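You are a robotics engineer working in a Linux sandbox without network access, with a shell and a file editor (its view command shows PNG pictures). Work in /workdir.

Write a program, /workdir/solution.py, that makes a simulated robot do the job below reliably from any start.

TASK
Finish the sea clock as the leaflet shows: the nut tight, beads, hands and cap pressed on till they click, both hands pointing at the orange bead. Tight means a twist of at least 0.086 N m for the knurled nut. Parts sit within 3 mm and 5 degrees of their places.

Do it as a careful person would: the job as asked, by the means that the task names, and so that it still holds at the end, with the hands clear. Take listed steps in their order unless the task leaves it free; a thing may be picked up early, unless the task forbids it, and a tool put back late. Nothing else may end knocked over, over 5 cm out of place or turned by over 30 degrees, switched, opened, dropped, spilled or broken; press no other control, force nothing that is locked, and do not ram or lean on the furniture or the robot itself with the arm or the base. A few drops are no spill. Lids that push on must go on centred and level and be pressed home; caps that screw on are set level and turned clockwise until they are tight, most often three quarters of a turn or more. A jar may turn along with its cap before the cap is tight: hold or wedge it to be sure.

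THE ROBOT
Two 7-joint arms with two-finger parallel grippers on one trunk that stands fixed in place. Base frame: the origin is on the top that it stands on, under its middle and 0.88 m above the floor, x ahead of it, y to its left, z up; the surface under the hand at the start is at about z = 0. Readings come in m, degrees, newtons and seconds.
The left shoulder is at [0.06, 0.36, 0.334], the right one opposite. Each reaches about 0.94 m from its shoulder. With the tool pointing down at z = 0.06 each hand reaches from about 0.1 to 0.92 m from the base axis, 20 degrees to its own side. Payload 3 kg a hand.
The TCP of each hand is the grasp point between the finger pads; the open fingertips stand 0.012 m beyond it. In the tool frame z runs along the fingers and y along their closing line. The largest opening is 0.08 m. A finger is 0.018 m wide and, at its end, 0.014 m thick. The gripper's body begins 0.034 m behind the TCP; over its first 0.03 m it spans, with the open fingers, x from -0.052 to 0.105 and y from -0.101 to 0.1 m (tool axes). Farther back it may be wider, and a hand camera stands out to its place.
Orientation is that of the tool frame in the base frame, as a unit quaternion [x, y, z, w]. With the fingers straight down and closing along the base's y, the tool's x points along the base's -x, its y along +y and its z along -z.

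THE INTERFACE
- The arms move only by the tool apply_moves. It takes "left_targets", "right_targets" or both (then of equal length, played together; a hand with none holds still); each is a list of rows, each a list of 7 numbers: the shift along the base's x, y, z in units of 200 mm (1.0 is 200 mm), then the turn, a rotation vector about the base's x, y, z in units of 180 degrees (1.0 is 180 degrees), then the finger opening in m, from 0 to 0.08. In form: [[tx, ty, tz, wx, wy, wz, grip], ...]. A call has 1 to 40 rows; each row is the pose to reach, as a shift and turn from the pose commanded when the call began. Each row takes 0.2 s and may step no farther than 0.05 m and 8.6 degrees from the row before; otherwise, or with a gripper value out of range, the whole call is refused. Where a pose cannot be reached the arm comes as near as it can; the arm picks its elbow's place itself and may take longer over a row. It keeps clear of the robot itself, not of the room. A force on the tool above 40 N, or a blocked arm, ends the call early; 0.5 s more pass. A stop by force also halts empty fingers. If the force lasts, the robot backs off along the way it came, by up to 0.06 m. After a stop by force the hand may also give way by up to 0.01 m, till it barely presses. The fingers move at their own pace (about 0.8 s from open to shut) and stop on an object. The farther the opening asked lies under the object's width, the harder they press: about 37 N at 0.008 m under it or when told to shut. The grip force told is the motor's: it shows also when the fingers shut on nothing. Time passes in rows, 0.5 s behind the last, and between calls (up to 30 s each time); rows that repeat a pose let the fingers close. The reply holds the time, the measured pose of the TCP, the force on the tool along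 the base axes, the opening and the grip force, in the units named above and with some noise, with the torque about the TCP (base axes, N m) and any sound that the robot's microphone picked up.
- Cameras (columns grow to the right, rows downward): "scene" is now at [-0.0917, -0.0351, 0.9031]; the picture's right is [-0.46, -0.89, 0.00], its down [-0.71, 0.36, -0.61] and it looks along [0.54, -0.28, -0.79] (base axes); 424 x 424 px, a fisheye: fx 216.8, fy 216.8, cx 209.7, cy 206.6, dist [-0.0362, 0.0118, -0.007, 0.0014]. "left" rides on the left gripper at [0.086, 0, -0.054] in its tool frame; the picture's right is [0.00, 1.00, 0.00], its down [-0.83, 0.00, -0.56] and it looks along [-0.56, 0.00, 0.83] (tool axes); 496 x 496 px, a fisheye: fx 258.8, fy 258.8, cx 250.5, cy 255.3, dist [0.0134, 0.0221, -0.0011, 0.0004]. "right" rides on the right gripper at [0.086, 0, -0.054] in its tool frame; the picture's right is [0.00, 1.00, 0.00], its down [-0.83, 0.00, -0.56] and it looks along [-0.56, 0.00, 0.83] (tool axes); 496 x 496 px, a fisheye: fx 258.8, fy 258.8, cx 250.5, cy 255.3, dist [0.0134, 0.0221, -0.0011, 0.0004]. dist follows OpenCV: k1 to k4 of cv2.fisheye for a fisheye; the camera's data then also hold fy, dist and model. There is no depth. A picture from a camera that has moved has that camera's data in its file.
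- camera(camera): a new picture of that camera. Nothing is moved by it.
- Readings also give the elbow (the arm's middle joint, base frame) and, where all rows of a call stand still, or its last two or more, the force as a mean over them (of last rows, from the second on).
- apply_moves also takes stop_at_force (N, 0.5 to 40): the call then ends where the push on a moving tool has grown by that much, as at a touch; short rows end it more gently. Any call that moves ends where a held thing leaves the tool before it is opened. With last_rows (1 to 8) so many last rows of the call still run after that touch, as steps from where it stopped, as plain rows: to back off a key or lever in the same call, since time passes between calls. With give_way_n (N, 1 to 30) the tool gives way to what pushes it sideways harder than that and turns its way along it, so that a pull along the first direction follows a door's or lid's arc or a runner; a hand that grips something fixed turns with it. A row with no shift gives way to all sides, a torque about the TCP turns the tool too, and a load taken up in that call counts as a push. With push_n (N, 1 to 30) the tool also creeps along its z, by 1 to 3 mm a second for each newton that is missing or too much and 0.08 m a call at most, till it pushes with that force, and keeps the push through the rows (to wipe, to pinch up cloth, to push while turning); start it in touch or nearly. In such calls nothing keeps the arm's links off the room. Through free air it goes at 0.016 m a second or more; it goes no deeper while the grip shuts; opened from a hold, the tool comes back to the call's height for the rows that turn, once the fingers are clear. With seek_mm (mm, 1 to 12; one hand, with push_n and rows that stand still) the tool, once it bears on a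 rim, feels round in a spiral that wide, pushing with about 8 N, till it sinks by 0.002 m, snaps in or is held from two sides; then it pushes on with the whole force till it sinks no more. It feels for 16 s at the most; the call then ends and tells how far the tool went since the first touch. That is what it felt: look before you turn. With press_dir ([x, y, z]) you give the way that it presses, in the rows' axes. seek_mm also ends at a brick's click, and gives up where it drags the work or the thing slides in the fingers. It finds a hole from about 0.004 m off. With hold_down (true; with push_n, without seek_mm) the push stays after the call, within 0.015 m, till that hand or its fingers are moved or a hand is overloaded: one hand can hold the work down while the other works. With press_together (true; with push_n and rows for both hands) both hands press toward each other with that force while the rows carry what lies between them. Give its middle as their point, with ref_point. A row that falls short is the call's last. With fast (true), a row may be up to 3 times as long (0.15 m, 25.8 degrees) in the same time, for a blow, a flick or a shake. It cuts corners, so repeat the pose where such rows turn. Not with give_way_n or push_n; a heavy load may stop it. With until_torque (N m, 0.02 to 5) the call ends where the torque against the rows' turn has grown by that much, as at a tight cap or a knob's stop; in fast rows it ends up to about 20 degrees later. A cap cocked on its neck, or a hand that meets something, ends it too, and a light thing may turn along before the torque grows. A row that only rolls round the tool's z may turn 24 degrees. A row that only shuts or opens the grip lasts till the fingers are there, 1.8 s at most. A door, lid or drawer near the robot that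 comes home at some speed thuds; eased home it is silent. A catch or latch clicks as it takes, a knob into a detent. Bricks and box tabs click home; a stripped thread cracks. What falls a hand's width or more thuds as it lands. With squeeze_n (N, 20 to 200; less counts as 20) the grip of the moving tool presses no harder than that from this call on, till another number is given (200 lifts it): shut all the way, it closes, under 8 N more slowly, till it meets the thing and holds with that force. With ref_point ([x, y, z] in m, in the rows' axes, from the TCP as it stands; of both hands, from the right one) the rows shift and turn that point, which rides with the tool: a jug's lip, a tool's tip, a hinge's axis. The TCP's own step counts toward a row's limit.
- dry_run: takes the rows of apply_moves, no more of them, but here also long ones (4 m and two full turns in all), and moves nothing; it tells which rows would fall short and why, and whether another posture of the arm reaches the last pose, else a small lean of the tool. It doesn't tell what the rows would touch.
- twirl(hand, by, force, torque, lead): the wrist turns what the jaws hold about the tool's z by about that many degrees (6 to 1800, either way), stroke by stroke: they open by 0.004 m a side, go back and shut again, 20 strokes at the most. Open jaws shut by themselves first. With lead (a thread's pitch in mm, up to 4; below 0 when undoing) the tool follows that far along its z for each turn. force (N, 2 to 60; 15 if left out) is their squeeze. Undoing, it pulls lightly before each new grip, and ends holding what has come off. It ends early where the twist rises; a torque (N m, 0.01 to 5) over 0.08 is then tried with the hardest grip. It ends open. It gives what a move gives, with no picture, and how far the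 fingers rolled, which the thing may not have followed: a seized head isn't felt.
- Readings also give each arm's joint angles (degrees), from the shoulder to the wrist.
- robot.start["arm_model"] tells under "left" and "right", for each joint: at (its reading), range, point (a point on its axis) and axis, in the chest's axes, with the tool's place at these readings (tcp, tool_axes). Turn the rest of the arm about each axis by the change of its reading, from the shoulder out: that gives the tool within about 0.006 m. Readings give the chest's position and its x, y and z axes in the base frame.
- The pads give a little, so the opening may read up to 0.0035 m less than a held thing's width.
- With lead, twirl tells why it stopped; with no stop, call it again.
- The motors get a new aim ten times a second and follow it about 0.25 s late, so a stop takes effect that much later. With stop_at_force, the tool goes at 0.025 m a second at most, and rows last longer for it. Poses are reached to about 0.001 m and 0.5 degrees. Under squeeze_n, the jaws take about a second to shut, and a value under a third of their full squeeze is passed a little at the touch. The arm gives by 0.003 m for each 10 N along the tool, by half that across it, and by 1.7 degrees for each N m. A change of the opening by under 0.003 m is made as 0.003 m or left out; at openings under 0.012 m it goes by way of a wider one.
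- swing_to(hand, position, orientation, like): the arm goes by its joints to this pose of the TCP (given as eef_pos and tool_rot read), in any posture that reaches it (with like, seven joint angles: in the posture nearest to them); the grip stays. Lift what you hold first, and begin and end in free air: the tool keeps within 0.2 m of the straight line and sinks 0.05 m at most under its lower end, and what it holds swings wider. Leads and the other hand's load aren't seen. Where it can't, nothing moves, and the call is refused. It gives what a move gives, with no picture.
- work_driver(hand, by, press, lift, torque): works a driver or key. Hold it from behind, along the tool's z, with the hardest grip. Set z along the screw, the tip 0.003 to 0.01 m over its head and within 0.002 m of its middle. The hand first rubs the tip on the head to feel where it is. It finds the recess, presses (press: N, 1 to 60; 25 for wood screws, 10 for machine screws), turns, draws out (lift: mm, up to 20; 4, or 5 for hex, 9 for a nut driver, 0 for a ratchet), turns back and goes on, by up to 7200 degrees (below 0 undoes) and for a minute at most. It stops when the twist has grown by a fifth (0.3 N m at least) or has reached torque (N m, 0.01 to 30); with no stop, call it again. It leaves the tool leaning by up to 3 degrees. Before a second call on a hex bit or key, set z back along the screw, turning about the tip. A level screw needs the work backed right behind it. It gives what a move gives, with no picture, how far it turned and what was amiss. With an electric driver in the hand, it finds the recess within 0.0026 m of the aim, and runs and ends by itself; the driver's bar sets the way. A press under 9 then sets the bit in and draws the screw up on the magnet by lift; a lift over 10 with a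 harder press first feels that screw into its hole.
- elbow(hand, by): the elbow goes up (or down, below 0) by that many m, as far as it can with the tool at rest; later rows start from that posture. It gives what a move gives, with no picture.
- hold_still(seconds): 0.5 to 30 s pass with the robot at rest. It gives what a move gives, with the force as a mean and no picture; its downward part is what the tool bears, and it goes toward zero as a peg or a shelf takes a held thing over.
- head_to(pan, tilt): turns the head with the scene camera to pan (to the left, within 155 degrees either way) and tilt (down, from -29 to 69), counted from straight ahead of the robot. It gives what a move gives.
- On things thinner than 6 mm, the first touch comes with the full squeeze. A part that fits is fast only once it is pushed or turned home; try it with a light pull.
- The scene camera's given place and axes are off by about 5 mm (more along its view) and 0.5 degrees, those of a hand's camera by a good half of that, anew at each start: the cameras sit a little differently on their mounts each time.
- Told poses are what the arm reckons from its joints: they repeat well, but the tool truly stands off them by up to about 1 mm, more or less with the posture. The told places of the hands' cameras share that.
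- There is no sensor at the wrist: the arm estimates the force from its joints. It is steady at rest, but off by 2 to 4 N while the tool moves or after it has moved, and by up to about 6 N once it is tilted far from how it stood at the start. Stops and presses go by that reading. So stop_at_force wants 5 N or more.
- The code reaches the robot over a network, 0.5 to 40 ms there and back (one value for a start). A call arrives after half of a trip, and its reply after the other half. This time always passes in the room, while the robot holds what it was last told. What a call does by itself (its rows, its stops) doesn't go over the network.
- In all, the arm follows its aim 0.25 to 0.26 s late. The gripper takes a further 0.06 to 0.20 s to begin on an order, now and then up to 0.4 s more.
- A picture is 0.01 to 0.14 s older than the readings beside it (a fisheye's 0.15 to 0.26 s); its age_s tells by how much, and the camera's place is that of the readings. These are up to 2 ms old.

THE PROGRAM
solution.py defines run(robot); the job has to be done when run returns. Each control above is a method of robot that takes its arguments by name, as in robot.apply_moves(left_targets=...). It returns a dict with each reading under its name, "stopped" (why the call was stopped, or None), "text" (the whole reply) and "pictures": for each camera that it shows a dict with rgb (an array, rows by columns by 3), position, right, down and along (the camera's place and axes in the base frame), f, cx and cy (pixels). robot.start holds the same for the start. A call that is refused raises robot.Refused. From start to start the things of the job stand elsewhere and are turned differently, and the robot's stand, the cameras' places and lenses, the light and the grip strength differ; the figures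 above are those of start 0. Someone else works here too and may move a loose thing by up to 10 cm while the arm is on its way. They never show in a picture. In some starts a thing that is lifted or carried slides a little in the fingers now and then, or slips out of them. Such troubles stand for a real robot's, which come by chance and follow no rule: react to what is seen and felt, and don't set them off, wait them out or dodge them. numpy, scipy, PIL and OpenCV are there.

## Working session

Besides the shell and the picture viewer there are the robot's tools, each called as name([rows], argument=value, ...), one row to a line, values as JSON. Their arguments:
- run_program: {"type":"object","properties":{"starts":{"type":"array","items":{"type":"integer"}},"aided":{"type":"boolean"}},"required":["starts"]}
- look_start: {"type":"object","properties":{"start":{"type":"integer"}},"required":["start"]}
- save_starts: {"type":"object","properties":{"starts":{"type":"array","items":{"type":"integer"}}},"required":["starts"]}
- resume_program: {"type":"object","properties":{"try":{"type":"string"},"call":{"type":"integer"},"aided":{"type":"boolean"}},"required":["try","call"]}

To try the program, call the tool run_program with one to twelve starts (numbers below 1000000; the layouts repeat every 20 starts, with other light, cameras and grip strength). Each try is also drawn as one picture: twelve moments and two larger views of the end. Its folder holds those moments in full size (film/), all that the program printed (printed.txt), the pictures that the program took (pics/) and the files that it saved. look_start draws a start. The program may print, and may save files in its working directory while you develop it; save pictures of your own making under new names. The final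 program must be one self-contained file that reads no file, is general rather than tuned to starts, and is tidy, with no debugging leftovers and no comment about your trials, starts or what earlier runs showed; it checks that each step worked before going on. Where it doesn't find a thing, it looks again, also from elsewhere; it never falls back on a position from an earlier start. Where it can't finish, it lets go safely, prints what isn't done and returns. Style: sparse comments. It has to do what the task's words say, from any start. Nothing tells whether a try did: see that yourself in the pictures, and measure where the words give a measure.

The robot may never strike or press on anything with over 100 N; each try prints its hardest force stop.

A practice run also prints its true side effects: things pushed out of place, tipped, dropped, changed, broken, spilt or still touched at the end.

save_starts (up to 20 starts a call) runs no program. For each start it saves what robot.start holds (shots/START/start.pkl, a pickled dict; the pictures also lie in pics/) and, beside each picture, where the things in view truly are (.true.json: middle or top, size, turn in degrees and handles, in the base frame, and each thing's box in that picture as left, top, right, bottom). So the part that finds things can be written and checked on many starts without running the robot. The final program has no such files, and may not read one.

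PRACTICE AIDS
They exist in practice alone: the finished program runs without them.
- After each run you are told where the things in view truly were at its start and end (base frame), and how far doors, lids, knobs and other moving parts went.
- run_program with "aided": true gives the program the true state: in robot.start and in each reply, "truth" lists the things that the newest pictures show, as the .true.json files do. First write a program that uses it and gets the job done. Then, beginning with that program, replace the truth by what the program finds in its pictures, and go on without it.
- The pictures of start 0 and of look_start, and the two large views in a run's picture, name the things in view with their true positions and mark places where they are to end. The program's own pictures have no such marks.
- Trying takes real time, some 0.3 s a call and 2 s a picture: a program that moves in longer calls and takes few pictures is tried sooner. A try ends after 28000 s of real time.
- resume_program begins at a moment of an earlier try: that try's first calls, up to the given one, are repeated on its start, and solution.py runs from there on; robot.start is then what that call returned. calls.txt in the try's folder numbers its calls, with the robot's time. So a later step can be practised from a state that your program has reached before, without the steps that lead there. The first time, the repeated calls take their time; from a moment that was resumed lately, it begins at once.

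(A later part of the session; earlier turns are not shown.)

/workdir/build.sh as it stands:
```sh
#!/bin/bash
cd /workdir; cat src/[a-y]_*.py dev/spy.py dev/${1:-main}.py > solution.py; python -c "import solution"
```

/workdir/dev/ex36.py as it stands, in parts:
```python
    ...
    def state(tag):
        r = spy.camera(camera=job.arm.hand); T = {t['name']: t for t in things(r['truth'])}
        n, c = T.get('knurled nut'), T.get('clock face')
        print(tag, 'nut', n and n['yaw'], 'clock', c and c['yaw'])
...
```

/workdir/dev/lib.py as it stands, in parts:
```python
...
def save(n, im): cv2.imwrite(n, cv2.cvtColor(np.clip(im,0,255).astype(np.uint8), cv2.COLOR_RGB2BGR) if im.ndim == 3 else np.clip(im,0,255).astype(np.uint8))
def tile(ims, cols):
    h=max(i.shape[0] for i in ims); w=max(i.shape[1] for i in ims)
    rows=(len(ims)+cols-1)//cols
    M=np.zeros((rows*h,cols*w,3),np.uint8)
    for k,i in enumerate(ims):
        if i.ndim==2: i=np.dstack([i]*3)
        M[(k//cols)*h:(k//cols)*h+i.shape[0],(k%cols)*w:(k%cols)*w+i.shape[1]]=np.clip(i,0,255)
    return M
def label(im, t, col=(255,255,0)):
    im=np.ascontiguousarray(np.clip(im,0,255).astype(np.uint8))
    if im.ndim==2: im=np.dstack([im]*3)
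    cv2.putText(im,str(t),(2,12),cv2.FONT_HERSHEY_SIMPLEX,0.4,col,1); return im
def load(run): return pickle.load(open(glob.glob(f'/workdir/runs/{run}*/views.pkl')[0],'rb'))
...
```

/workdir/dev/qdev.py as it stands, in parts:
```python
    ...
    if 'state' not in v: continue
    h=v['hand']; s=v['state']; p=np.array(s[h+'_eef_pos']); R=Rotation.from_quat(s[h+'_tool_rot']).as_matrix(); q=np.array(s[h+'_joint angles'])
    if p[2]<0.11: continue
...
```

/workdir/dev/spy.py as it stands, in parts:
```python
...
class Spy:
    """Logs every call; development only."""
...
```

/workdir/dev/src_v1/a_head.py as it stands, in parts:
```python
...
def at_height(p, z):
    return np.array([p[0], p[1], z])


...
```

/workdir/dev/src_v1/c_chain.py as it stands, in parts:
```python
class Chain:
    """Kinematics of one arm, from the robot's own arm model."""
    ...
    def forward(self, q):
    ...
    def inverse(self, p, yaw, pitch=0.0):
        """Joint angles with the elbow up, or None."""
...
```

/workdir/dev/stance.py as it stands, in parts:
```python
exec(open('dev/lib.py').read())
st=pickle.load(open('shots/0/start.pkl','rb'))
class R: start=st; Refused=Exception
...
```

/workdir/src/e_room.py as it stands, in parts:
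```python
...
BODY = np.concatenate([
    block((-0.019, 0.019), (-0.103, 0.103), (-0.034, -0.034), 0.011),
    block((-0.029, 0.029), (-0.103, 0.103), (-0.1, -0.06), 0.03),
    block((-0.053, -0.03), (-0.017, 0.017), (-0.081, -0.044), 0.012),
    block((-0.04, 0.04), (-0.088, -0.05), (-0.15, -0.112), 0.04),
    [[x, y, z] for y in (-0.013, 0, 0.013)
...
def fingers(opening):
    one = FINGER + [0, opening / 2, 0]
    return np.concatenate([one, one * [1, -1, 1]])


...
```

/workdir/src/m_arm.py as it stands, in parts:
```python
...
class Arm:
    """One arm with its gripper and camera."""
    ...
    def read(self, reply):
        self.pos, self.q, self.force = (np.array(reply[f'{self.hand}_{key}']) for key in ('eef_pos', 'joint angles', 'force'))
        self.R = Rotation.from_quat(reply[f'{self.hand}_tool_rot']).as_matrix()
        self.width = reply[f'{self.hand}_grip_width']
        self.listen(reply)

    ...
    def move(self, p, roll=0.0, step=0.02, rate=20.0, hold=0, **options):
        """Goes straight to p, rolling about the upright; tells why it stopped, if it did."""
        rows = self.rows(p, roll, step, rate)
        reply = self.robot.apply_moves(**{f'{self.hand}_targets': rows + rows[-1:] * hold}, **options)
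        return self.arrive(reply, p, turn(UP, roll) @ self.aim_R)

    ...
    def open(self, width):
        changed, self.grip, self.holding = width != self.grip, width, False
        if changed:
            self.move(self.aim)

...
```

```bash
cd /workdir; cat dev/lib.py dev/spy.py; python3 - <<'E'
import json,glob
for d in (0,9,10):
    seen={}
    for f in glob.glob(f'shots/{d}/**/*.true.json',recursive=True):
        j=json.load(open(f))
        L=j if isinstance(j,list) else j.get('things',j)
        for t in (L if isinstance(L,list) else L.values()):
            seen[t.get('name') if isinstance(t,dict) else t]=t
    print(d,len(seen))
    for k,t in seen.items():
        print('  ',k,{a:b for a,b in t.items() if a not in('name','box')} if d==9 else '')
E
```

```text
import glob, pickle, sys, os, time
for f in sorted(glob.glob('/workdir/src/[a-y]_*.py')): exec(compile(open(f).read(), f, 'exec'))
def log(*a): pass
np.set_printoptions(suppress=True, precision=4, linewidth=200)
def save(n, im): cv2.imwrite(n, cv2.cvtColor(np.clip(im,0,255).astype(np.uint8), cv2.COLOR_RGB2BGR) if im.ndim == 3 else np.clip(im,0,255).astype(np.uint8))
def tile(ims, cols):
    h=max(i.shape[0] for i in ims); w=max(i.shape[1] for i in ims)
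    rows=(len(ims)+cols-1)//cols
    M=np.zeros((rows*h,cols*w,3),np.uint8)
    for k,i in enumerate(ims):
        if i.ndim==2: i=np.dstack([i]*3)
        M[(k//cols)*h:(k//cols)*h+i.shape[0],(k%cols)*w:(k%cols)*w+i.shape[1]]=np.clip(i,0,255)
    return M
def label(im, t, col=(255,255,0)):
    im=np.ascontiguousarray(np.clip(im,0,255).astype(np.uint8))
    if im.ndim==2: im=np.dstack([im]*3)
    cv2.putText(im,str(t),(2,12),cv2.FONT_HERSHEY_SIMPLEX,0.4,col,1); return im
def load(run): return pickle.load(open(glob.glob(f'/workdir/runs/{run}*/views.pkl')[0],'rb'))
def truth(v):
    t=v['truth']; return t['things'] if isinstance(t,dict) else t
def views(run):
    L=load(run); meta=L[-1]; out=[]
    for p in L[:-1]:
        st=p['state']; h=p['hand']; hid=np.array(st[h+'_eef_pos'])+fingers(st[h+'_grip_width'])@Rotation.from_quat(st[h+'_tool_rot']).as_matrix().T
        v=View(p,np.r_[meta.get(p['hand'],np.zeros(6)),0][:7],np.split(hid,2)); v.tag=p['tag']; v.pic=p; v.hand=p['hand']; out.append(v)
    return out,meta
def start_truth(s):
    import json
    seen={}
    for cam in ('scene','left','right'):
        for t in json.load(open(f'/workdir/shots/{s%20}/pics/000_{cam}.true.json'))['things']:
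            if any(k in t['name'] for k in ('washer','nut',' hand','cap','bead')) and 'centre' in t: seen[(t['name'],tuple(t['centre']))]=t
    return list(seen.values())
def crop(v,p,n=70,zoom=3.5):
    c=v.project(np.array(p,float))
    if not (0<c[0]<496 and 0<c[1]<496): return None
    return cv2.resize(cv2.getRectSubPix(v.rgb,(n,n),tuple(map(float,c)))[::-1,::-1],None,fx=zoom,fy=zoom,interpolation=cv2.INTER_CUBIC)
def draw_fit(v, shape, centre, axis, half=0.017, zoom=2, alike=False):
    p=Patch(v,shape,np.array(axis)[None],centre,half); z=p.outlines[0]/Patch.STEP+len(p.rgb)//2*(1+1j)
    im=np.ascontiguousarray(np.clip(cv2.resize(np.dstack([p.alike*255]*3) if alike else p.rgb*1.25,None,fx=zoom,fy=zoom),0,255).astype(np.uint8))
    for q in z: cv2.circle(im,(int((q.real+.5)*zoom),int((q.imag+.5)*zoom)),1,(0,255,0),-1)
    return im
def tilt_of(axis): return round(float(np.degrees(np.arccos(np.clip(axis[2],-1,1)))))
KIND={'white hour bead':WHITE,'orange hour bead':ORANGE,'spindle cap':CAP,'washer':WASHER,'short hand':SHORT,'long hand':LONG,'knurled nut':NUT}
def hub(t):
    c=np.array(t['centre'])
    return c - heading(t['yaw'] + 90) * (t['size'][1] / 2 - 0.008) if 'hand' in t['name'] else c
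Part.__str__ = lambda p: '%s %.2f %s T%d%s%s' % (p.kind.name, p.score, np.round(p.centre * 1000, 1).tolist(), np.degrees(np.arccos(np.clip(p.axis[2], -1, 1))), '' if p.upright else ' az %d' % bearing(p.axis), '' if p.blade is None else ' pt %.1f' % bearing(p.blade))
def pics(run):
    """Views from the pics folder and the log; each has .n (call number), .k (index), .hand."""
    import json, re
    d=glob.glob(f'/workdir/runs/{run}')[0]; L=open(d+'/log.txt').read().split('\n'); mounts={}; w={'l':.08,'r':.08}; cams=[]; last='r'
    for l in L:
        m=re.match(r'\s+#(\d+) camera (\w) (\d+)',l)
        if m: cams.append((int(m[1]),m[2],w[m[2]])); last=m[2]
        m=re.match(r'\s+#\d+ \w+ (\w) .* w ([\d.]+)',l)
        if m: w[m[1]]=float(m[2])/1000
        if l.startswith('CALIB'):
            x=[float(t) for t in re.findall(r'-?\d+\.?\d*',l)]; mounts[last]=np.r_[np.array(x[4:7])/1000,np.radians(x[7:10]),x[10]/1000]
    F=sorted((f for f in glob.glob(d+'/pics/*.png') if not os.path.basename(f).startswith('000_')),key=lambda f:int(os.path.basename(f).split('_')[0]))
    class Lazy(list):
        def __getitem__(s,k):
            if isinstance(k,slice): return [s[i] for i in range(*k.indices(len(s)))]
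            n,h,width=cams[k]; f=F[k]; p=json.load(open(f[:-3]+'json')); p['rgb']=cv2.imread(f)[...,::-1]
            C=np.column_stack([p['right'],p['down'],p['along']]); R=C@np.array([[0,1,0],[-.8273,0,-.5617],[-.5617,0,.8273]]); tcp=np.array(p['position'])-R@EYE
            v=View(p,mounts.get(h,np.zeros(7)),np.split(tcp+fingers(width)@R.T,2)); v.n,v.k,v.hand,v.tcp=n,k,h,tcp; return v
    return Lazy(cams)

class View(View):
    def ray(self, pixels):
        m = (np.asarray(pixels, float) - self.centre) / self.f
        d = np.linalg.norm(m, axis=-1) + 1e-12
        t = d.copy()
        for _ in range(12):
            t += d - self.bend(t)
        return np.concatenate([m * (np.sin(t) / d)[..., None], np.cos(t)[..., None]], -1) @ self.R.T

    def on_plane(self, pixels, z):
        d = self.ray(pixels)
        return self.eye + d * ((z - self.eye[2]) / d[..., 2])[..., None]



import pickle
LOG, TAG, T0 = [], [''], time.time()
LOGFILE = open('log.txt', 'w')
def log(*a): print(*a, file=LOGFILE); LOGFILE.flush()
class Spy:
    """Logs every call; development only."""
    def __init__(s, robot):
        s.robot, s.start, s.Refused, s.n, s.state = robot, robot.start, robot.Refused, 0, robot.start
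        s.truth = robot.start.get('truth')
    def __getattr__(s, name):
        def call(**kw):
            hand = kw.get('hand') or kw.get('camera') or ('left' if 'left_targets' in kw else 'right')
            try: r = getattr(s.robot, name)(**kw)
            except s.Refused as e:
                s.n += 1; log('   #%d' % s.n, name, hand[0], 'REFUSED', e, np.round(kw.get('position', []), 3)); raise
            s.n += 1
            if r.get('truth'): s.truth = r['truth']
            if name == 'camera':
                v = dict(r['pictures'][hand]); v.update(hand=hand, tag=TAG[0], truth=r.get('truth'), n=s.n); v['rgb'] = np.asarray(v['rgb'], np.uint8)
                v['state'] = {k: x for k, x in s.state.items() if k not in ('pictures', 'truth', 'arm_model')}
                LOG.append(v); log('   #%d' % s.n, 'camera', hand[0], len(LOG) - 1, TAG[0])
            elif name == 'dry_run':
                if 'every row' not in r['text']: log('   #%d' % s.n, 'dry', r['text'][:200].replace('\n', ' | '))
            else:
                s.state = r
                keep = [l[:110] for l in r['text'].split('\n') if not l.startswith(('left_', 'right_', 'chest', 'head', 'left j', 'right j', 't:'))]
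                R = Rotation.from_quat(r[hand + '_tool_rot']).as_matrix()
                opts = {k: v for k, v in kw.items() if k not in ('hand', 'position', 'orientation', 'like', 'left_targets', 'right_targets')}
                log('   #%d' % s.n, name[:5], hand[0], 't%.0f/%.0f' % (r['t'], time.time() - T0), np.round(np.array(r[hand + '_eef_pos']) * 1000, 1).tolist(), 'yaw %.1f pitch %.1f' % (bearing(R[:, 1]) - 90, np.degrees(np.arcsin(R[2, 0]))),
                      'F', r[hand + '_force'], 'Tz', r[hand + '_ft_torque'][2], 'w %.1f' % (1000 * r[hand + '_grip_width']), opts or '', keep or '')
            return r
        return call
def things(r, name=None):
    t = r['things'] if isinstance(r, dict) else r
    return [x for x in t if name is None or x['name'] == name]
def dump(): pickle.dump(LOG, open('views.pkl', 'wb'))
def finish(job):
    W = job.watch; META = {a.hand: a.mount for a in W.arms}
    if W.scene: META.update(board=(W.scene.board.centre, W.scene.board.yaw), clock_right=(W.scene.clock.centre, W.scene.clock.noon))
    LOG.append(dict(tag='meta', **META)); dump()
Part.__str__ = lambda p: '%s %.2f %s T%d%s%s' % (p.kind.name, p.score, np.round(p.centre * 1000, 1).tolist(), np.degrees(np.arccos(np.clip(p.axis[2], -1, 1))), '' if p.upright else ' az %d' % bearing(p.axis), '' if p.blade is None else ' pt %.1f' % bearing(p.blade))
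0 13
   clock face 
   washer 
   knurled nut 
   short hand 
   long hand 
   spindle cap 
   orange hour bead 
   white hour bead 
   resin stirrer head 
   resin stirrer paddle 
   sea clock leaflet 
   paint shaker rubber cup 
   ink bottle 
9 14
   clock face {'centre': [0.271, -0.042, 0.041], 'size': [0.164, 0.164, 0.064], 'yaw': -179.0, 'tilt': 0, 'foot_top_z': [0.009, 0.073]}
   washer {'centre': [0.353, 0.075, 0.019], 'size': [0.023, 0.023, 0.003], 'yaw': -90.0, 'tilt': 0, 'foot_top_z': [0.017, 0.02]}
   knurled nut {'centre': [0.281, 0.076, 0.014], 'size': [0.024, 0.024, 0.009], 'yaw': 22.0, 'tilt': 0, 'foot_top_z': [0.009, 0.018]}
   short hand {'centre': [0.263, -0.187, 0.014], 'size': [0.016, 0.054, 0.01], 'yaw': -117.0, 'tilt': 0, 'foot_top_z': [0.009, 0.019]}
   long hand {'centre': [0.328, -0.245, 0.014], 'size': [0.016, 0.078, 0.01], 'yaw': -90.0, 'tilt': 0, 'foot_top_z': [0.009, 0.019]}
   spindle cap {'centre': [0.21, -0.299, 0.015], 'size': [0.013, 0.013, 0.012], 'yaw': 30.0, 'tilt': 0, 'foot_top_z': [0.009, 0.021]}
   orange hour bead {'centre': [0.325, 0.221, 0.015], 'size': [0.015, 0.015, 0.012], 'yaw': 9.0, 'tilt': 0, 'foot_top_z': [0.009, 0.021]}
   white hour bead {'centre': [0.255, 0.115, 0.015], 'size': [0.015, 0.015, 0.012], 'yaw': 18.0, 'tilt': 0, 'foot_top_z': [0.009, 0.021]}
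   resin stirrer head {'centre': [0.396, 0.4, 0.299], 'handles': [[0.353, 0.4, 0.357]], 'moves': 'slides', 'axis': [0.0, 0.0, -1.0], 'now': 0.0, 'shut_open': [0.0, 0.11]}
   sea clock leaflet {'centre': [0.505, -0.12, 0.133], 'size': [0.42, 0.193, 0.265], 'yaw': -90.0, 'tilt': 0, 'foot_top_z': [0.0, 0.265]}
   resin stirrer paddle {'centre': [0.348, 0.4, 0.184], 'moves': 'turns', 'axis': [0.0, 0.0, 1.0], 'pivot': [0.348, 0.4, 0.2], 'now': 0.0, 'shut_open': [0.0, 360.0]}
   resin stirrer plug {'centre': [0.673, 0.3, 0.24], 'size': [0.036, 0.04, 0.043], 'yaw': -90.0, 'tilt': 90, 'foot_top_z': [0.22, 0.26]}
   paint shaker plug {'centre': [0.673, 0.1, 0.24], 'size': [0.036, 0.04, 0.043], 'yaw': -90.0, 'tilt': 90, 'foot_top_z': [0.22, 0.26]}
   paint shaker rubber cup {'centre': [0.453, 0.18, 0.082], 'moves': 'slides', 'axis': [0.0, 0.0, -1.0], 'now': -0.0, 'shut_open': [0.0, 0.004]}
10 14
   clock face 
   washer 
   knurled nut 
   short hand 
   long hand 
   spindle cap 
   orange hour bead 
   white hour bead 
   resin stirrer head 
   sea clock leaflet 
   resin stirrer paddle 
   ultraviolet lamp 
   paint shaker rubber cup 
   resin stirrer plug 
```

save_starts(starts=[209,229,249,269,289,309,110,230,250,221,241,227,247,232,252,223,243,239,237,231])

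```text
shots/209: start.pkl, pics/000_scene.true.json, pics/000_right.true.json, pics/000_left.true.json
shots/229: start.pkl, pics/000_scene.true.json, pics/000_right.true.json, pics/000_left.true.json
shots/249: start.pkl, pics/000_scene.true.json, pics/000_right.true.json, pics/000_left.true.json
shots/269: start.pkl, pics/000_scene.true.json, pics/000_right.true.json, pics/000_left.true.json
shots/289: start.pkl, pics/000_scene.true.json, pics/000_right.true.json, pics/000_left.true.json
shots/309: start.pkl, pics/000_scene.true.json, pics/000_right.true.json, pics/000_left.true.json
shots/110: start.pkl, pics/000_scene.true.json, pics/000_right.true.json, pics/000_left.true.json
shots/230: start.pkl, pics/000_scene.true.json, pics/000_right.true.json, pics/000_left.true.json
shots/250: start.pkl, pics/000_scene.true.json, pics/000_right.true.json, pics/000_left.true.json
shots/221: start.pkl, pics/000_scene.true.json, pics/000_right.true.json, pics/000_left.true.json
shots/241: start.pkl, pics/000_scene.true.json, pics/000_right.true.json, pics/000_left.true.json
shots/227: start.pkl, pics/000_scene.true.json, pics/000_right.true.json, pics/000_left.true.json
shots/247: start.pkl, pics/000_scene.true.json, pics/000_right.true.json, pics/000_left.true.json
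shots/232: start.pkl, pics/000_scene.true.json, pics/000_right.true.json, pics/000_left.true.json
shots/252: start.pkl, pics/000_scene.true.json, pics/000_right.true.json, pics/000_left.true.json
shots/223: start.pkl, pics/000_scene.true.json, pics/000_right.true.json, pics/000_left.true.json
shots/243: start.pkl, pics/000_scene.true.json, pics/000_right.true.json, pics/000_left.true.json
shots/239: start.pkl, pics/000_scene.true.json, pics/000_right.true.json, pics/000_left.true.json
shots/237: start.pkl, pics/000_scene.true.json, pics/000_right.true.json, pics/000_left.true.json
shots/231: start.pkl, pics/000_scene.true.json, pics/000_right.true.json, pics/000_left.true.json
```

View /workdir/runs/057_start209/film/00_0s.png

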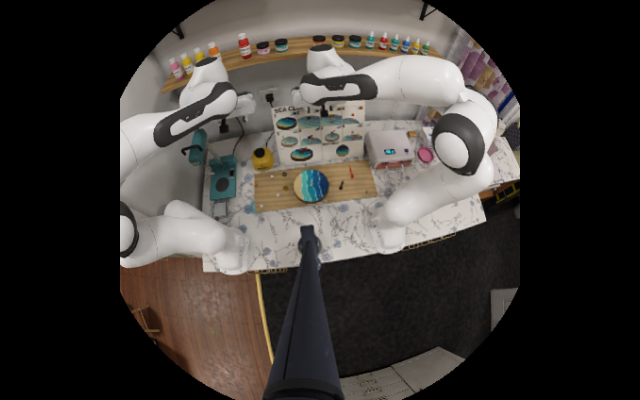

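```bash
cd /workdir; head -14 runs/037_start9/log.txt | cut -c1-300; grep -n -i blocked runs/037_start9/log.txt runs/005_start0/printed.txt runs/014_start0/printed.txt | cut -c1-400
```

```text
   #1 apply r t1/1 [441.9, -111.6, 349.3] yaw 0.0 pitch -0.1 F [-0.2, -0.5, -0.8] Tz -0.02 w 80.0  
   #2 apply r t3/2 [300.0, -111.7, 389.9] yaw 0.0 pitch -0.2 F [0.7, 0.1, -0.8] Tz -0.08 w 80.0  
   #3 apply l t4/3 [377.4, 263.3, 422.4] yaw 0.0 pitch 0.0 F [-0.7, 1.1, -1.1] Tz 0.04 w 80.0  
   #4 apply l t5/4 [299.9, 263.5, 462.6] yaw 0.0 pitch -0.2 F [-0.9, 0.7, 0.4] Tz 0.0 w 80.0  
   #5 swing l t7/6 [300.5, 360.2, 620.2] yaw 0.0 pitch 0.0 F [-1.2, 0.4, -1.1] Tz 0.13 w 80.0  
   #6 swing r t8/7 [299.9, -0.1, 299.5] yaw 0.2 pitch 24.8 F [-0.3, -0.1, -0.2] Tz 0.08 w 80.0  
   #7 camera r 0 
   #8 swing r t11/10 [269.9, -41.9, 114.5] yaw -3.6 pitch -0.0 F [0.6, 1.3, -0.3] Tz 0.01 w 80.0  
   #9 camera r 1 
   #10 swing r t13/13 [285.1, -29.1, 129.6] yaw 41.6 pitch 29.9 F [-0.8, 0.5, -0.8] Tz 0.03 w 80.0  
   #11 camera r 2 
   #12 swing r t15/16 [222.9, -4.5, 115.1] yaw 51.7 pitch -0.1 F [1.2, 0.0, 0.1] Tz 0.08 w 80.0  
   #13 camera r 3 
   #14 swing r t17/19 [322.5, -71.1, 114.8] yaw 61.8 pitch -0.1 F [-1.1, 0.3, -0.4] Tz -0.07 w 80.0  
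runs/037_start9/log.txt:115:   #96 swing l t126/143 [306.5, 144.0, 293.0] yaw -15.7 pitch 0.1 F [-0.4, 0.7, -2.4] Tz 0.04 w 25.2  ['the left forearm leant on something, up to 37 N', 'hardest press of base, trunk or arm so far: 37 N', 'stopped (left hand): the arm was blocked (forearm on something outside); the commanded pose is now the measure']
runs/005_start0/printed.txt:123:park t 101.0 [0.28, 0.0889, 0.2437] [0.009, 1.0, 0.0, 0.003] F [0.1, -2.6, -0.5] T [0.14, 0.13, 0.07] w 0.0799 0.1 stop stopped in row 1 (left hand): the arm was blocked (forearm on something outside); the commanded pose is now the measured one ['the left forearm leant on something, up to 24 N', 'hardest press of base, trunk or arm so far: 113 N', 'stops so far: 2',
runs/014_start0/printed.txt:2:a t 206.4 [0.2997, 0.0966, 0.1494] j7 -169.6 F [0.3, -1.7, 0.0] T [0.06, 0.04, 0.04] w 0.032 0.1 ['the left forearm leant on something, up to 55 N', 'hardest press of base, trunk or arm so far: 33 N', 'stops so far: 2, the hardest at 60 N', 'stopped in row 4 (left hand): the arm was blocked (forearm on something outside); the commanded pose is now the measured one']
runs/014_start0/printed.txt:3:a t 207.7 [0.2998, 0.0971, 0.1488] j7 -185.9 F [1.2, -1.0, -2.8] T [-0.04, 0.15, -0.04] w 0.0259 0.1 ['the left forearm leant on something, up to 26 N', 'hardest press of base, trunk or arm so far: 33 N', 'stops so far: 3, the hardest at 60 N', 'stopped in row 4 (left hand): the arm was blocked; the commanded pose is now the measured one']
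runs/014_start0/printed.txt:7:at bead t 214.3 [0.3428, 0.1409, 0.0652] j7 -187.5 F [0.9, -2.3, -1.7] T [-0.07, 0.2, 0.09] w 0.0259 0.0 ['the left forearm leant on something, up to 49 N', 'hardest press of base, trunk or arm so far: 49 N', 'stops so far: 5, the hardest at 60 N', 'stopped in row 21 (left hand): the arm was blocked (forearm on something outside); the commanded pose is now the measure
```

```bash
cd /workdir; cat > dev/startposes.py <<'E'
exec(open('dev/lib.py').read())
import json
for d in sorted(glob.glob('shots/*'),key=lambda d:(int(d.split('/')[1])%20,int(d.split('/')[1]))):
    st=pickle.load(open(d+'/start.pkl','rb'))
    row='%4s'%d.split('/')[1]
    for h in('left','right'):
        row+='  %s %-15s q%-32s e%-16s'%(h[0],np.round(np.array(st[h+'_eef_pos'])*1000).astype(int).tolist(),np.round(st[h+'_joint angles']).astype(int).tolist(),np.round(np.array(st[h+'_elbow'])*1000).astype(int).tolist())
    print(row.replace(', ',','))
E
python3 dev/startposes.py
```

```text
   0  l [310,269,326] q[4,-57,15,164,13,72,8]     e[-161,355,574]  r [474,-101,339] q[26,-10,6,129,1,61,31]     e[78,-342,660] 
   1  l [473,330,364] q[-1,-25,5,139,2,66,2]      e[2,351,655]     r [468,-125,315] q[23,-12,7,135,2,57,29]     e[69,-346,660] 
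 221  l [481,287,293] q[6,-18,4,144,1,54,9]       e[40,357,660]    r [482,-49,310] q[31,-3,6,125,0,58,36]      e[114,-319,653]
 241  l [432,318,265] q[3,-26,3,155,2,50,5]       e[-2,359,655]    r [482,-63,349] q[30,-6,5,123,1,63,35]      e[97,-330,657] 
   2  l [470,304,348] q[2,-24,5,141,2,63,6]       e[6,355,656]     r [479,-79,276] q[29,-4,5,132,0,52,34]      e[112,-323,654]
   3  l [448,424,363] q[-8,-29,-1,143,-1,66,-9]   e[-18,351,651]   r [485,-30,279] q[33,2,5,125,0,54,38]       e[132,-305,648]
 223  l [428,421,341] q[-9,-32,0,148,0,63,-9]     e[-34,346,646]   r [484,-37,352] q[32,-3,5,119,0,64,37]      e[110,-320,654]
 243  l [382,349,314] q[1,-41,1,159,1,62,1]       e[-84,360,627]   r [480,-69,287] q[30,-3,5,129,0,54,34]      e[112,-322,654]
   4  l [444,341,335] q[2,-29,0,147,0,62,3]       e[-21,363,650]   r [485,-9,326]  q[35,1,5,118,0,61,40]       e[128,-304,649]
   5  l [378,303,281] q[7,-38,3,162,2,56,8]       e[-69,370,634]   r [483,-42,310] q[32,-2,5,124,0,58,37]      e[118,-315,652]
   6  l [364,320,364] q[3,-46,4,154,3,72,5]       e[-112,365,612]  r [484,-39,288] q[32,0,5,125,0,55,37]       e[126,-310,650]
   7  l [466,461,364] q[-13,-24,-1,139,0,65,-14]  e[8,350,656]     r [479,-78,352] q[29,-8,5,125,1,63,33]      e[88,-336,658] 
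 227  l [443,342,347] q[2,-30,0,146,0,64,2]       e[-25,363,649]   r [481,-66,279] q[30,-2,5,130,0,53,35]      e[116,-319,653]
 247  l [450,332,320] q[3,-27,1,148,0,59,4]       e[-9,362,653]    r [483,-46,344] q[32,-4,5,122,0,62,36]      e[107,-323,655]
   8  l [368,316,364] q[4,-46,4,154,3,72,5]       e[-108,366,614]  r [477,-89,299] q[28,-6,5,131,1,55,32]      e[98,-332,657] 
   9  l [408,263,362] q[19,-35,-3,147,-2,68,17]   e[-46,401,640]   r [472,-111,290] q[26,-8,5,135,1,54,30]      e[88,-338,659] 
 209  l [432,221,356] q[31,-28,-10,143,-5,65,25]  e[2,411,651]     r [472,-109,308] q[25,-10,6,133,1,56,30]     e[83,-340,659] 
 229  l [404,269,291] q[10,-32,5,156,3,56,12]     e[-37,371,646]   r [469,-125,263] q[25,-8,5,139,1,49,29]      e[92,-338,658] 
 249  l [439,205,291] q[11,-22,11,147,5,54,18]    e[17,352,658]    r [468,-130,278] q[23,-10,6,138,1,51,28]     e[82,-341,659] 
 269  l [488,275,333] q[7,-19,4,139,2,60,10]      e[33,357,659]    r [447,-188,310] q[63,-25,-37,143,-18,59,38] e[71,-449,648] 
 289  l [429,227,362] q[23,-29,-3,143,-1,66,21]   e[-12,394,651]   r [463,-145,306] q[20,-14,7,138,2,56,26]     e[60,-349,660] 
 309  l [435,214,280] q[11,-22,11,150,5,52,17]    e[16,353,658]    r [465,-141,290] q[22,-12,6,139,2,53,27]     e[70,-346,660] 
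  10  l [405,561,364] q[-30,-28,-1,142,0,66,-30]  e[-4,325,652]    r [481,62,262]  q[41,12,4,113,-1,54,46]     e[167,-258,625]
 110  l [474,506,364] q[-20,-20,0,135,0,65,-19]   e[30,349,659]    r [485,20,320]  q[37,4,5,115,0,61,42]       e[141,-290,643]
 230  l [346,506,292] q[-30,-40,3,161,2,58,-29]   e[-57,288,630]   r [485,17,270]  q[36,7,6,119,-1,54,42]      e[153,-282,637]
 250  l [376,490,329] q[-23,-37,1,154,0,63,-23]   e[-56,309,635]   r [477,89,319]  q[43,12,5,105,-1,63,48]     e[162,-256,626]
  11  l [471,302,324] q[4,-23,4,143,2,59,7]       e[15,358,657]    r [481,-66,361] q[56,-8,-20,122,-3,65,37]   e[103,-347,657]
 231  l [438,307,293] q[5,-27,3,152,1,55,7]       e[-9,363,653]    r [474,-99,302] q[27,-8,5,132,1,55,32]      e[91,-336,658] 
  12  l [479,472,357] q[-13,-21,-2,137,-1,64,-14] e[24,354,659]    r [485,-8,354]  q[35,0,5,115,0,65,40]       e[123,-308,650]
 232  l [407,350,283] q[-1,-33,2,158,2,55,0]      e[-42,355,644]   r [484,-26,284] q[33,2,5,124,0,54,38]       e[132,-304,648]
 252  l [350,336,322] q[0,-49,4,162,3,67,2]       e[-123,356,604]  r [484,-34,319] q[32,-1,5,122,0,59,38]      e[119,-314,652]
  13  l [477,293,272] q[6,-17,3,147,1,50,8]       e[45,357,660]    r [479,-76,346] q[29,-8,5,125,1,62,34]      e[91,-334,658] 
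  14  l [457,323,324] q[4,-26,1,146,1,60,5]       e[-2,362,655]    r [481,-60,358] q[70,-8,-33,122,-4,64,39]   e[112,-350,656]
  15  l [385,294,269] q[6,-35,6,162,4,53,8]       e[-54,364,640]   r [477,-88,349] q[68,-11,-33,126,-7,63,38]  e[105,-370,657]
  16  l [374,310,324] q[4,-42,4,158,3,64,6]       e[-93,366,622]   r [470,-117,314] q[24,-11,7,134,2,57,29]     e[75,-343,660] 
  17  l [337,349,336] q[1,-52,1,162,1,71,2]       e[-140,363,592]  r [485,-20,310] q[34,1,5,121,0,58,39]       e[127,-306,649]
 237  l [416,506,363] q[-20,-30,-2,144,-1,66,-21] e[-23,332,649]   r [485,8,264]   q[35,7,6,120,-1,53,42]      e[152,-285,638]
  18  l [410,259,260] q[10,-27,7,157,4,50,13]     e[-11,362,653]   r [475,-100,257] q[27,-4,5,136,0,49,32]      e[109,-327,655]
  19  l [420,436,349] q[-11,-33,-1,148,-1,65,-12] e[-42,342,644]   r [482,-58,292] q[30,-2,6,128,0,55,35]      e[116,-319,653]
 239  l [405,434,364] q[-10,-37,-2,148,-1,68,-11] e[-62,343,637]   r [484,-36,295] q[32,0,5,124,0,56,37]       e[125,-310,650]
```

```bash
cd /workdir; cat > dev/exB.py <<'E'

def run(robot):
    spy = Spy(robot)
    for pan, tilt in ((50, 30), (90, 20), (90, 55), (0, 10)):
        robot.head_to(pan=pan, tilt=tilt)
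        time.sleep(0.4)
        robot.camera(camera='scene')
    arm = Arm(spy, 'left')
    for k in range(6):
        stop = arm.move(arm.aim + [-0.005, 0, 0.01])
        print(k, arm.pos, arm.q, spy.state['left_elbow'], stop, [l for l in spy.state['text'].split('\n') if 'leant' in l or 'press' in l])
        if stop: break
    robot.head_to(pan=50, tilt=30); time.sleep(0.4); robot.camera(camera='scene')
E
./build.sh exB
```

```text
(no output)
```

run_program(starts=[209], aided=true)

```text
start 209: the program ran to its end; ended at 13 s after 14 calls; force stops 0; side effects: none; picture: runs/060_start209/film.png
truly, at the start (base frame, m): clock face middle [0.271, -0.042, 0.041], turned -179.0 degrees; washer middle [0.353, 0.075, 0.019], turned -90.0 degrees; knurled nut middle [0.281, 0.076, 0.014], turned 22.0 degrees; short hand middle [0.263, -0.187, 0.014], turned -117.0 degrees; long hand middle [0.328, -0.245, 0.014], turned -90.0 degrees; spindle cap middle [0.21, -0.299, 0.015], turned 30.0 degrees; orange hour bead middle [0.325, 0.221, 0.015], turned 9.0 degrees; white hour bead middle [0.353, 0.137, 0.015], turned -90.0 degrees; white hour bead middle [0.209, 0.195, 0.015], turned -111.0 degrees; white hour bead middle [0.255, 0.115, 0.015], turned 18.0 degrees; resin stirrer head middle [0.396, 0.4, 0.299], slid to 0.0 (shut 0.0, open 0.11); sea clock leaflet middle [0.505, -0.12, 0.133], turned -90.0 degrees; resin stirrer paddle middle [0.348, 0.4, 0.184], turned to 0.0 degrees (shut 0.0, open 360.0); resin stirrer plug middle [0.673, 0.3, 0.24], turned -90.0 degrees; paint shaker rubber cup middle [0.453, 0.18, 0.082], slid to -0.0 (shut 0.0, open 0.004); paint shaker plug middle [0.673, 0.1, 0.24], turned -90.0 degrees
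truly, at the end (base frame, m): clock face middle [0.271, -0.042, 0.041], turned -179.0 degrees; washer middle [0.353, 0.075, 0.019], turned -90.0 degrees; knurled nut middle [0.281, 0.076, 0.014], turned 22.0 degrees; short hand middle [0.263, -0.187, 0.014], turned -117.0 degrees; long hand middle [0.328, -0.245, 0.014], turned -90.0 degrees; spindle cap middle [0.21, -0.299, 0.015], turned 30.0 degrees; orange hour bead middle [0.325, 0.221, 0.015], turned 9.0 degrees; white hour bead middle [0.353, 0.137, 0.015], turned -90.0 degrees; white hour bead middle [0.209, 0.195, 0.015], turned -111.0 degrees; white hour bead middle [0.255, 0.115, 0.015], turned 18.0 degrees; resin stirrer head middle [0.396, 0.4, 0.299], slid to 0.0 (shut 0.0, open 0.11); sea clock leaflet middle [0.505, -0.12, 0.133], turned -90.0 degrees; resin stirrer paddle middle [0.348, 0.4, 0.184], turned to 0.0 degrees (shut 0.0, open 360.0); paint shaker plug middle [0.673, 0.1, 0.24], turned -90.0 degrees; resin stirrer plug middle [0.673, 0.3, 0.24], turned -90.0 degrees; paint shaker rubber cup middle [0.453, 0.18, 0.082], slid to -0.0 (shut 0.0, open 0.004)
truly, parts that move: resin stirrer head slides from 0 (shut) to 110 (open) mm: 0 at the start, 0 to 0 on the way, 0 at the end; resin stirrer paddle turns from 0 (shut) to 360 (open) degrees: 0 at the start, 0 to 0 on the way, 0 at the end; paint shaker rubber cup slides from 0 (shut) to 4 (open) mm: -0 at the start, -0 to -0 on the way, -0 at the end
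0 [0.4273 0.2209 0.3659] [ 31.  -29.3  -9.1 142.3  -4.9  66.7  25. ] [-0.0049, 0.414, 0.6499] None []
1 [0.4224 0.2211 0.3755] [ 31.  -30.5  -8.7 141.9  -4.8  68.4  25.2] [-0.011, 0.4168, 0.648] None []
2 [0.4168 0.2211 0.3857] [ 31.  -31.8  -8.3 141.4  -4.7  70.1  25.5] [-0.017, 0.4199, 0.646] None []
The left arm was stopped near [0.414 0.221 0.391]: stopped in row 1 (left hand): the arm was blocked; the commanded pose is now the measured one
3 [0.4135 0.221  0.3914] [ 30.9 -32.4  -8.  141.   -4.6  71.2  25.6] [-0.0199, 0.4211, 0.6449] stopped in row 1 (left hand): the arm was blocked; the commanded pose is now the measured one ['the left forearm leant on something, up to 14 N']
```

```bash
cd /workdir; ls runs/060_start209/pics; python3 - <<'E'
exec(open('dev/lib.py').read())
F=sorted(glob.glob('runs/060_start209/pics/*scene.png'))
ims=[cv2.resize(cv2.imread(f)[...,::-1],None,fx=1.3,fy=1.3,interpolation=cv2.INTER_CUBIC) for f in F]
print(F)
save('/tmp/a.png',tile([label(i,f[-14:]) for i,f in zip(ims,F)],3))
E
```

```text
000_left.json
000_left.png
000_right.json
000_right.png
000_scene.json
000_scene.png
002_scene.json
002_scene.png
004_scene.json
004_scene.png
006_scene.json
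006_scene.png
008_scene.json
008_scene.png
014_scene.json
014_scene.png
['runs/060_start209/pics/000_scene.png', 'runs/060_start209/pics/002_scene.png', 'runs/060_start209/pics/004_scene.png', 'runs/060_start209/pics/006_scene.png', 'runs/060_start209/pics/008_scene.png', 'runs/060_start209/pics/014_scene.png']
```

View /tmp/a.png

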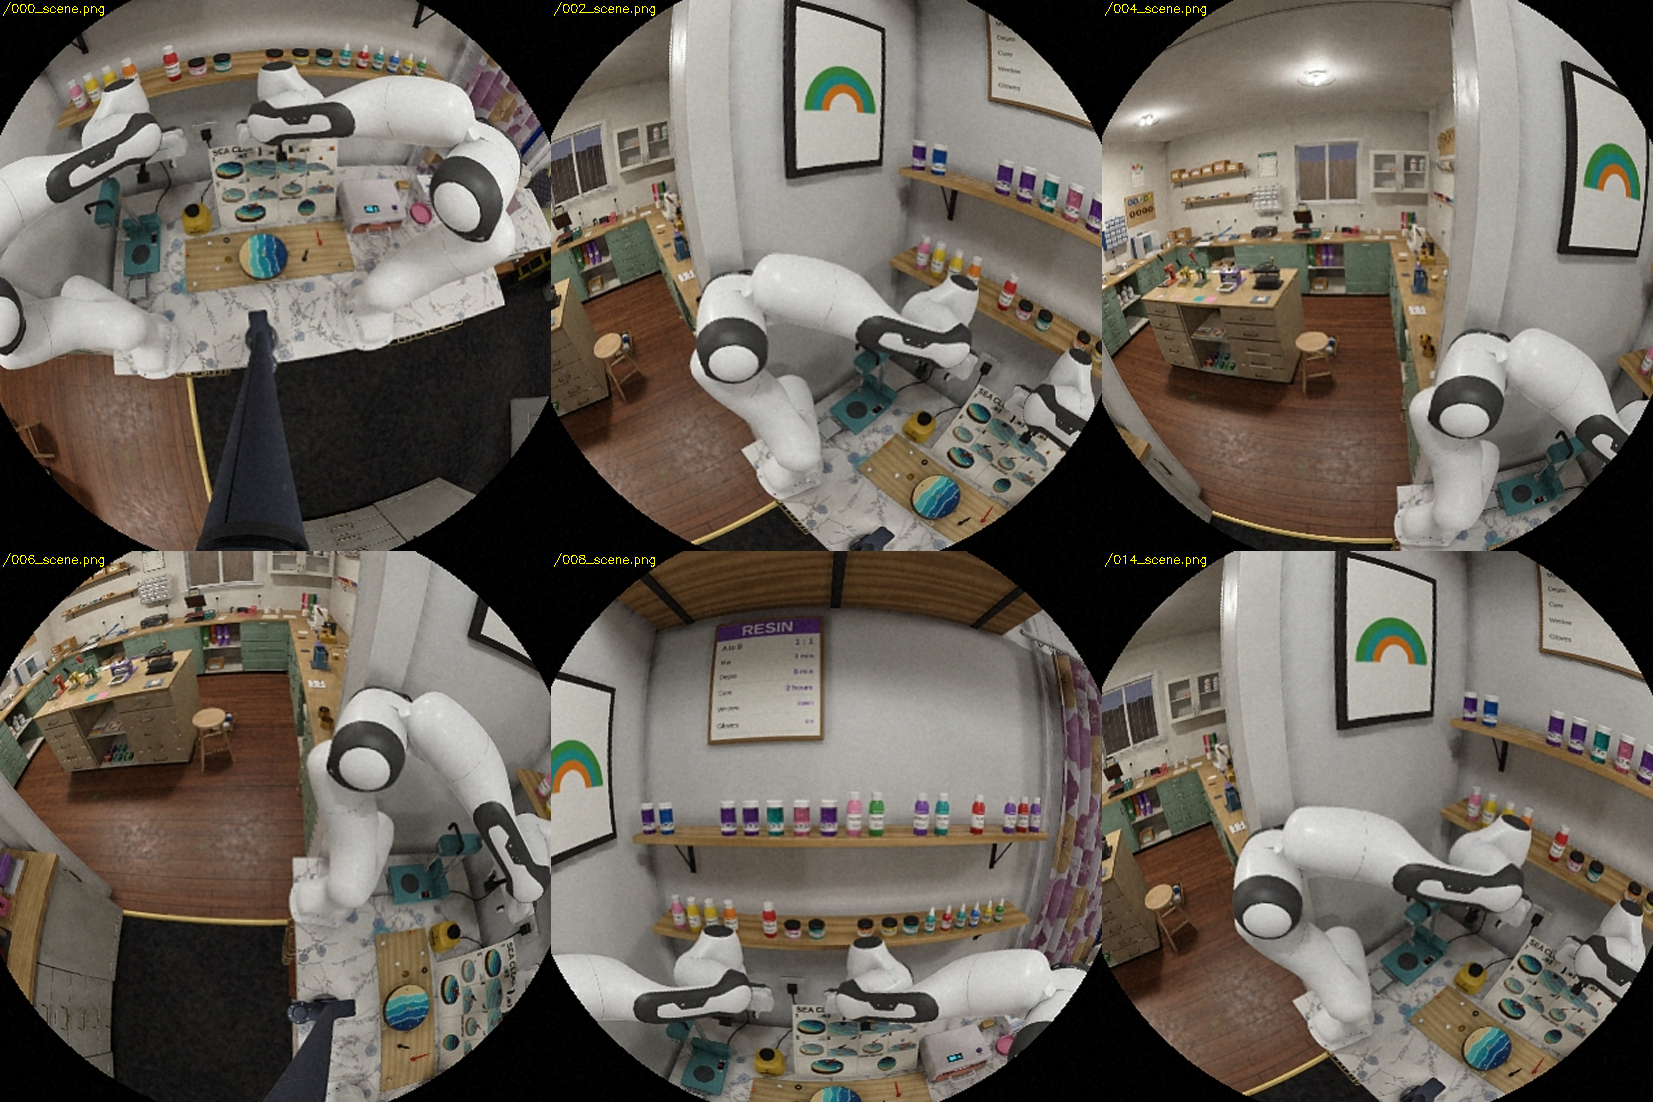

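```bash
cd /workdir; cat > dev/opening.py <<'E'
exec(open('dev/lib.py').read())
import json
def stirrer_y(s): return {9:0.4,10:0.75,17:0.5}.get(s%20,0.45)
def metrics(ch,stops,sy):
    out=[];st=[];xs=[];zs=[]
    for a,b in pairwise(stops):
        for q in np.linspace(a,b,15):
            tcp,R,pts,ax=ch.forward(q)
            el=pts[3]+np.outer([-0.06,0.06],ax[3]); out.append(np.abs(el[:,1]).max()+0.055)
            P=tcp+np.concatenate([fingers(0.08),BODY])@R.T
            d=np.maximum.reduce([np.abs(P[:,1]-sy)-0.045,0.33-P[:,0],P[:,2]-0.38]); st.append(d.min())
            hi=P[P[:,2]>0.49]; xs.append(hi[:,0].max() if len(hi) else 0); zs.append(tcp[2])
    return out[0],max(out),st[0],min(st),xs[0],max(xs),min(zs)-zs[0]
for d in sorted(glob.glob('shots/*'),key=lambda d:(int(d.split('/')[1])%20,int(d.split('/')[1]))):
    s=int(d.split('/')[1]); st=pickle.load(open(d+'/start.pkl','rb')); row='%4d'%s
    for h in('left','right'):
        ch=Chain(st,h); p=np.array(st[h+'_eef_pos']); q0=np.array(st[h+'_joint angles'])
        q1=ch.inverse(p+[-0.03,0,0.06],0)
        q2=ch.inverse(at_height(ch.shoulder+[0.24,0,0],0.62),0) if h=='left' else ch.inverse(np.array([0.3,0,0.3]),0,25)
        row+='  %s %s'%(h[0],np.round(np.array(metrics(ch,[q0,q1,q2],stirrer_y(s)))*1000).astype(int))
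    print(row)
E
python3 dev/opening.py; python3 - <<'E'
import json,glob
for d in sorted(glob.glob('/workdir/shots/*'),key=lambda d:int(d.split('/')[-1])%20):
    o={}
    for f in glob.glob(d+'/pics/*.true.json'):
        for t in json.load(open(f))['things']:
            if t['name'] in('resin stirrer head','sea clock leaflet'): o[t['name'][:5]]=t['centre']
    print(d.split('/')[-1],o,end='; ')
E
```

```text
   0  l [467 562  33  33 371 371   0]  r [448 472 403 302 536 536 -39]
   1  l [467 483   8   8 535 535   0]  r [452 480 427 302 530 530 -14]
 221  l [471 488  15  15 542 542   0]  r [422 444 351 302 544 544 -10]
 241  l [473 490 -15 -16 494 494   0]  r [435 455 365 302 543 543 -49]
   2  l [470 488   2   2 532 532   0]  r [428 454 380 302 541 541   0]
   3  l [465 475 -29 -29 510 510   0]  r [407 429 332 302 546 546   0]
 223  l [460 475 -34 -34 490 490   0]  r [423 442 339 302 547 547 -53]
 243  l [475 482 -33 -33 444 444   0]  r [426 450 370 302 543 543   0]
   4  l [478 482 -12 -12 506 506   0]  r [405 427 310 301 547 547 -26]
   5  l [485 509  -1  -1 440 440   0]  r [418 440 343 302 545 545 -10]
   6  l [479 504  18  18 426 426   0]  r [413 435 341 302 545 545   0]
   7  l [463 475 -16 -16 528 528   0]  r [441 462 379 302 541 541 -52]
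 227  l [478 481  -5  -5 505 505   0]  r [423 448 368 302 543 543   0]
 247  l [477 484 -25 -25 512 512   0]  r [426 446 348 302 545 545 -44]
   8  l [480 505  18  18 430 430   0]  r [437 462 390 302 539 539   0]
   9  l [514 516  17  17 470 470   0]  r [445 471 364 252 534 534   0]
 209  l [521 521  31  30 494 494   0]  r [447 473 362 252 534 534  -7]
 229  l [484 514 -17 -17 465 465   0]  r [445 473 377 252 530 530   0]
 249  l [463 507  46  36 502 502   0]  r [448 477 382 252 529 529   0]
 269  l [471 490 -13 -13 549 549   0]  r [555 555 440 252 509 509 -10]
 289  l [506 513  25  25 491 491   0]  r [457 487 397 252 526 526  -6]
 309  l [464 507  38  28 497 497   0]  r [454 483 392 252 526 526   0]
  10  l [432 475  41  40 466 466   0]  r [356 426 540 539 543 543   0]
 110  l [461 475  96  96 536 536   0]  r [390 426 581 580 546 546 -21]
 230  l [396 475  97  96 407 407   0]  r [382 427 585 584 546 546   0]
 250  l [420 475 112 111 438 438   0]  r [352 426 512 511 539 539 -20]
  11  l [473 488   1   1 533 533   0]  r [451 458 368 302 543 543 -61]
 231  l [477 493  -6  -6 499 499   0]  r [442 467 401 302 537 537  -2]
  12  l [467 475 -27 -27 540 540   0]  r [409 426 309 299 547 547 -54]
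 232  l [470 480 -42 -42 469 469   0]  r [406 428 328 302 546 546   0]
 252  l [471 495 -24 -24 412 412   0]  r [416 437 335 302 546 546 -18]
  13  l [471 487   8   8 539 539   0]  r [439 461 377 302 541 541 -45]
  14  l [477 486 -21 -21 519 519   0]  r [453 457 361 302 543 543 -58]
  15  l [478 511   7   4 447 447   0]  r [474 475 390 302 539 539 -49]
  16  l [480 507  -8  -8 436 436   0]  r [450 477 419 302 532 532 -15]
  17  l [478 485   2   2 399 399   0]  r [408 429 372 352 547 547 -10]
 237  l [443 475 -10 -11 479 479   0]  r [385 427 343 342 547 547   0]
  18  l [475 511  43  30 473 473   0]  r [433 460 402 302 537 537   0]
  19  l [456 475 -19 -19 481 481   0]  r [422 446 360 302 543 543   0]
 239  l [457 475 -21 -21 467 467   0]  r [413 435 338 302 546 546   0]
0 {'resin': [0.396, 0.45, 0.299], 'sea c': [0.515, -0.078, 0.133]}; 221 {'resin': [0.396, 0.45, 0.299], 'sea c': [0.515, -0.077, 0.133]}; 1 {'resin': [0.396, 0.45, 0.299], 'sea c': [0.515, -0.077, 0.133]}; 241 {'resin': [0.396, 0.45, 0.299]}; 2 {'resin': [0.396, 0.45, 0.299], 'sea c': [0.51, -0.064, 0.133]}; 3 {'resin': [0.396, 0.5, 0.299], 'sea c': [0.527, -0.02, 0.133]}; 243 {'resin': [0.396, 0.5, 0.299], 'sea c': [0.527, -0.02, 0.133]}; 223 {'resin': [0.396, 0.5, 0.299], 'sea c': [0.527, -0.02, 0.133]}; 4 {'resin': [0.396, 0.45, 0.299], 'sea c': [0.53, -0.081, 0.133]}; 5 {'resin': [0.396, 0.45, 0.299], 'sea c': [0.522, -0.076, 0.133]}; 6 {'resin': [0.396, 0.45, 0.299], 'sea c': [0.514, -0.067, 0.133]}; 227 {'resin': [0.396, 0.45, 0.299], 'sea c': [0.51, -0.067, 0.133]}; 7 {'resin': [0.396, 0.45, 0.299], 'sea c': [0.51, -0.067, 0.133]}; 247 {'resin': [0.396, 0.45, 0.299], 'sea c': [0.51, -0.067, 0.133]}; 8 {'resin': [0.396, 0.45, 0.299], 'sea c': [0.497, -0.07, 0.133]}; 9 {'resin': [0.396, 0.4, 0.299],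 'sea c': [0.505, -0.12, 0.133]}; 249 {'sea c': [0.505, -0.12, 0.133], 'resin': [0.396, 0.4, 0.299]}; 229 {'resin': [0.396, 0.4, 0.299], 'sea c': [0.505, -0.12, 0.133]}; 209 {'resin': [0.396, 0.4, 0.299], 'sea c': [0.505, -0.12, 0.133]}; 269 {'resin': [0.396, 0.4, 0.299], 'sea c': [0.505, -0.12, 0.133]}; 289 {'resin': [0.396, 0.4, 0.299], 'sea c': [0.505, -0.12, 0.133]}; 309 {'resin': [0.396, 0.4, 0.299], 'sea c': [0.505, -0.12, 0.133]}; 230 {'resin': [0.396, 0.75, 0.299], 'sea c': [0.516, 0.228, 0.133]}; 110 {'resin': [0.396, 0.75, 0.299]}; 10 {'resin': [0.397, 0.75, 0.299], 'sea c': [0.517, 0.227, 0.133]}; 250 {'resin': [0.397, 0.75, 0.299], 'sea c': [0.517, 0.227, 0.133]}; 231 {'resin': [0.396, 0.45, 0.299], 'sea c': [0.505, -0.081, 0.133]}; 11 {'resin': [0.396, 0.45, 0.299], 'sea c': [0.505, -0.081, 0.133]}; 252 {'resin': [0.396, 0.5, 0.299], 'sea c': [0.511, -0.031, 0.133]}; 232 {'resin': [0.396, 0.5, 0.299], 'sea c': [0.511, -0.031, 0.133]}; 12 {'resin': [0.396, 0.5, 0.299], 'sea c': [0.511, -0.031, 0.133]}; 13 {'resin': [0.396, 0.45, 0.299]}; 14 {'resin': [0.396, 0.45, 0.299], 'sea c': [0.509, -0.07, 0.133]}; 15 {'resin': [0.396, 0.45, 0.299], 'sea c': [0.524, -0.077, 0.133]}; 16 {'resin': [0.396, 0.45, 0.299], 'sea c': [0.514, -0.071, 0.133]}; 17 {'resin': [0.396, 0.5, 0.299], 'sea c': [0.522, -0.016, 0.133]}; 237 {'resin': [0.396, 0.5, 0.299], 'sea c': [0.522, -0.016, 0.133]}; 18 {'sea c': [0.522, -0.071, 0.133], 'resin': [0.396, 0.45, 0.299]}; 239 {'resin': [0.396, 0.45, 0.299], 'sea c': [0.533, -0.056, 0.133]}; 19 {'resin': [0.396, 0.45, 0.299], 'sea c': [0.533, -0.056, 0.133]}; 
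```

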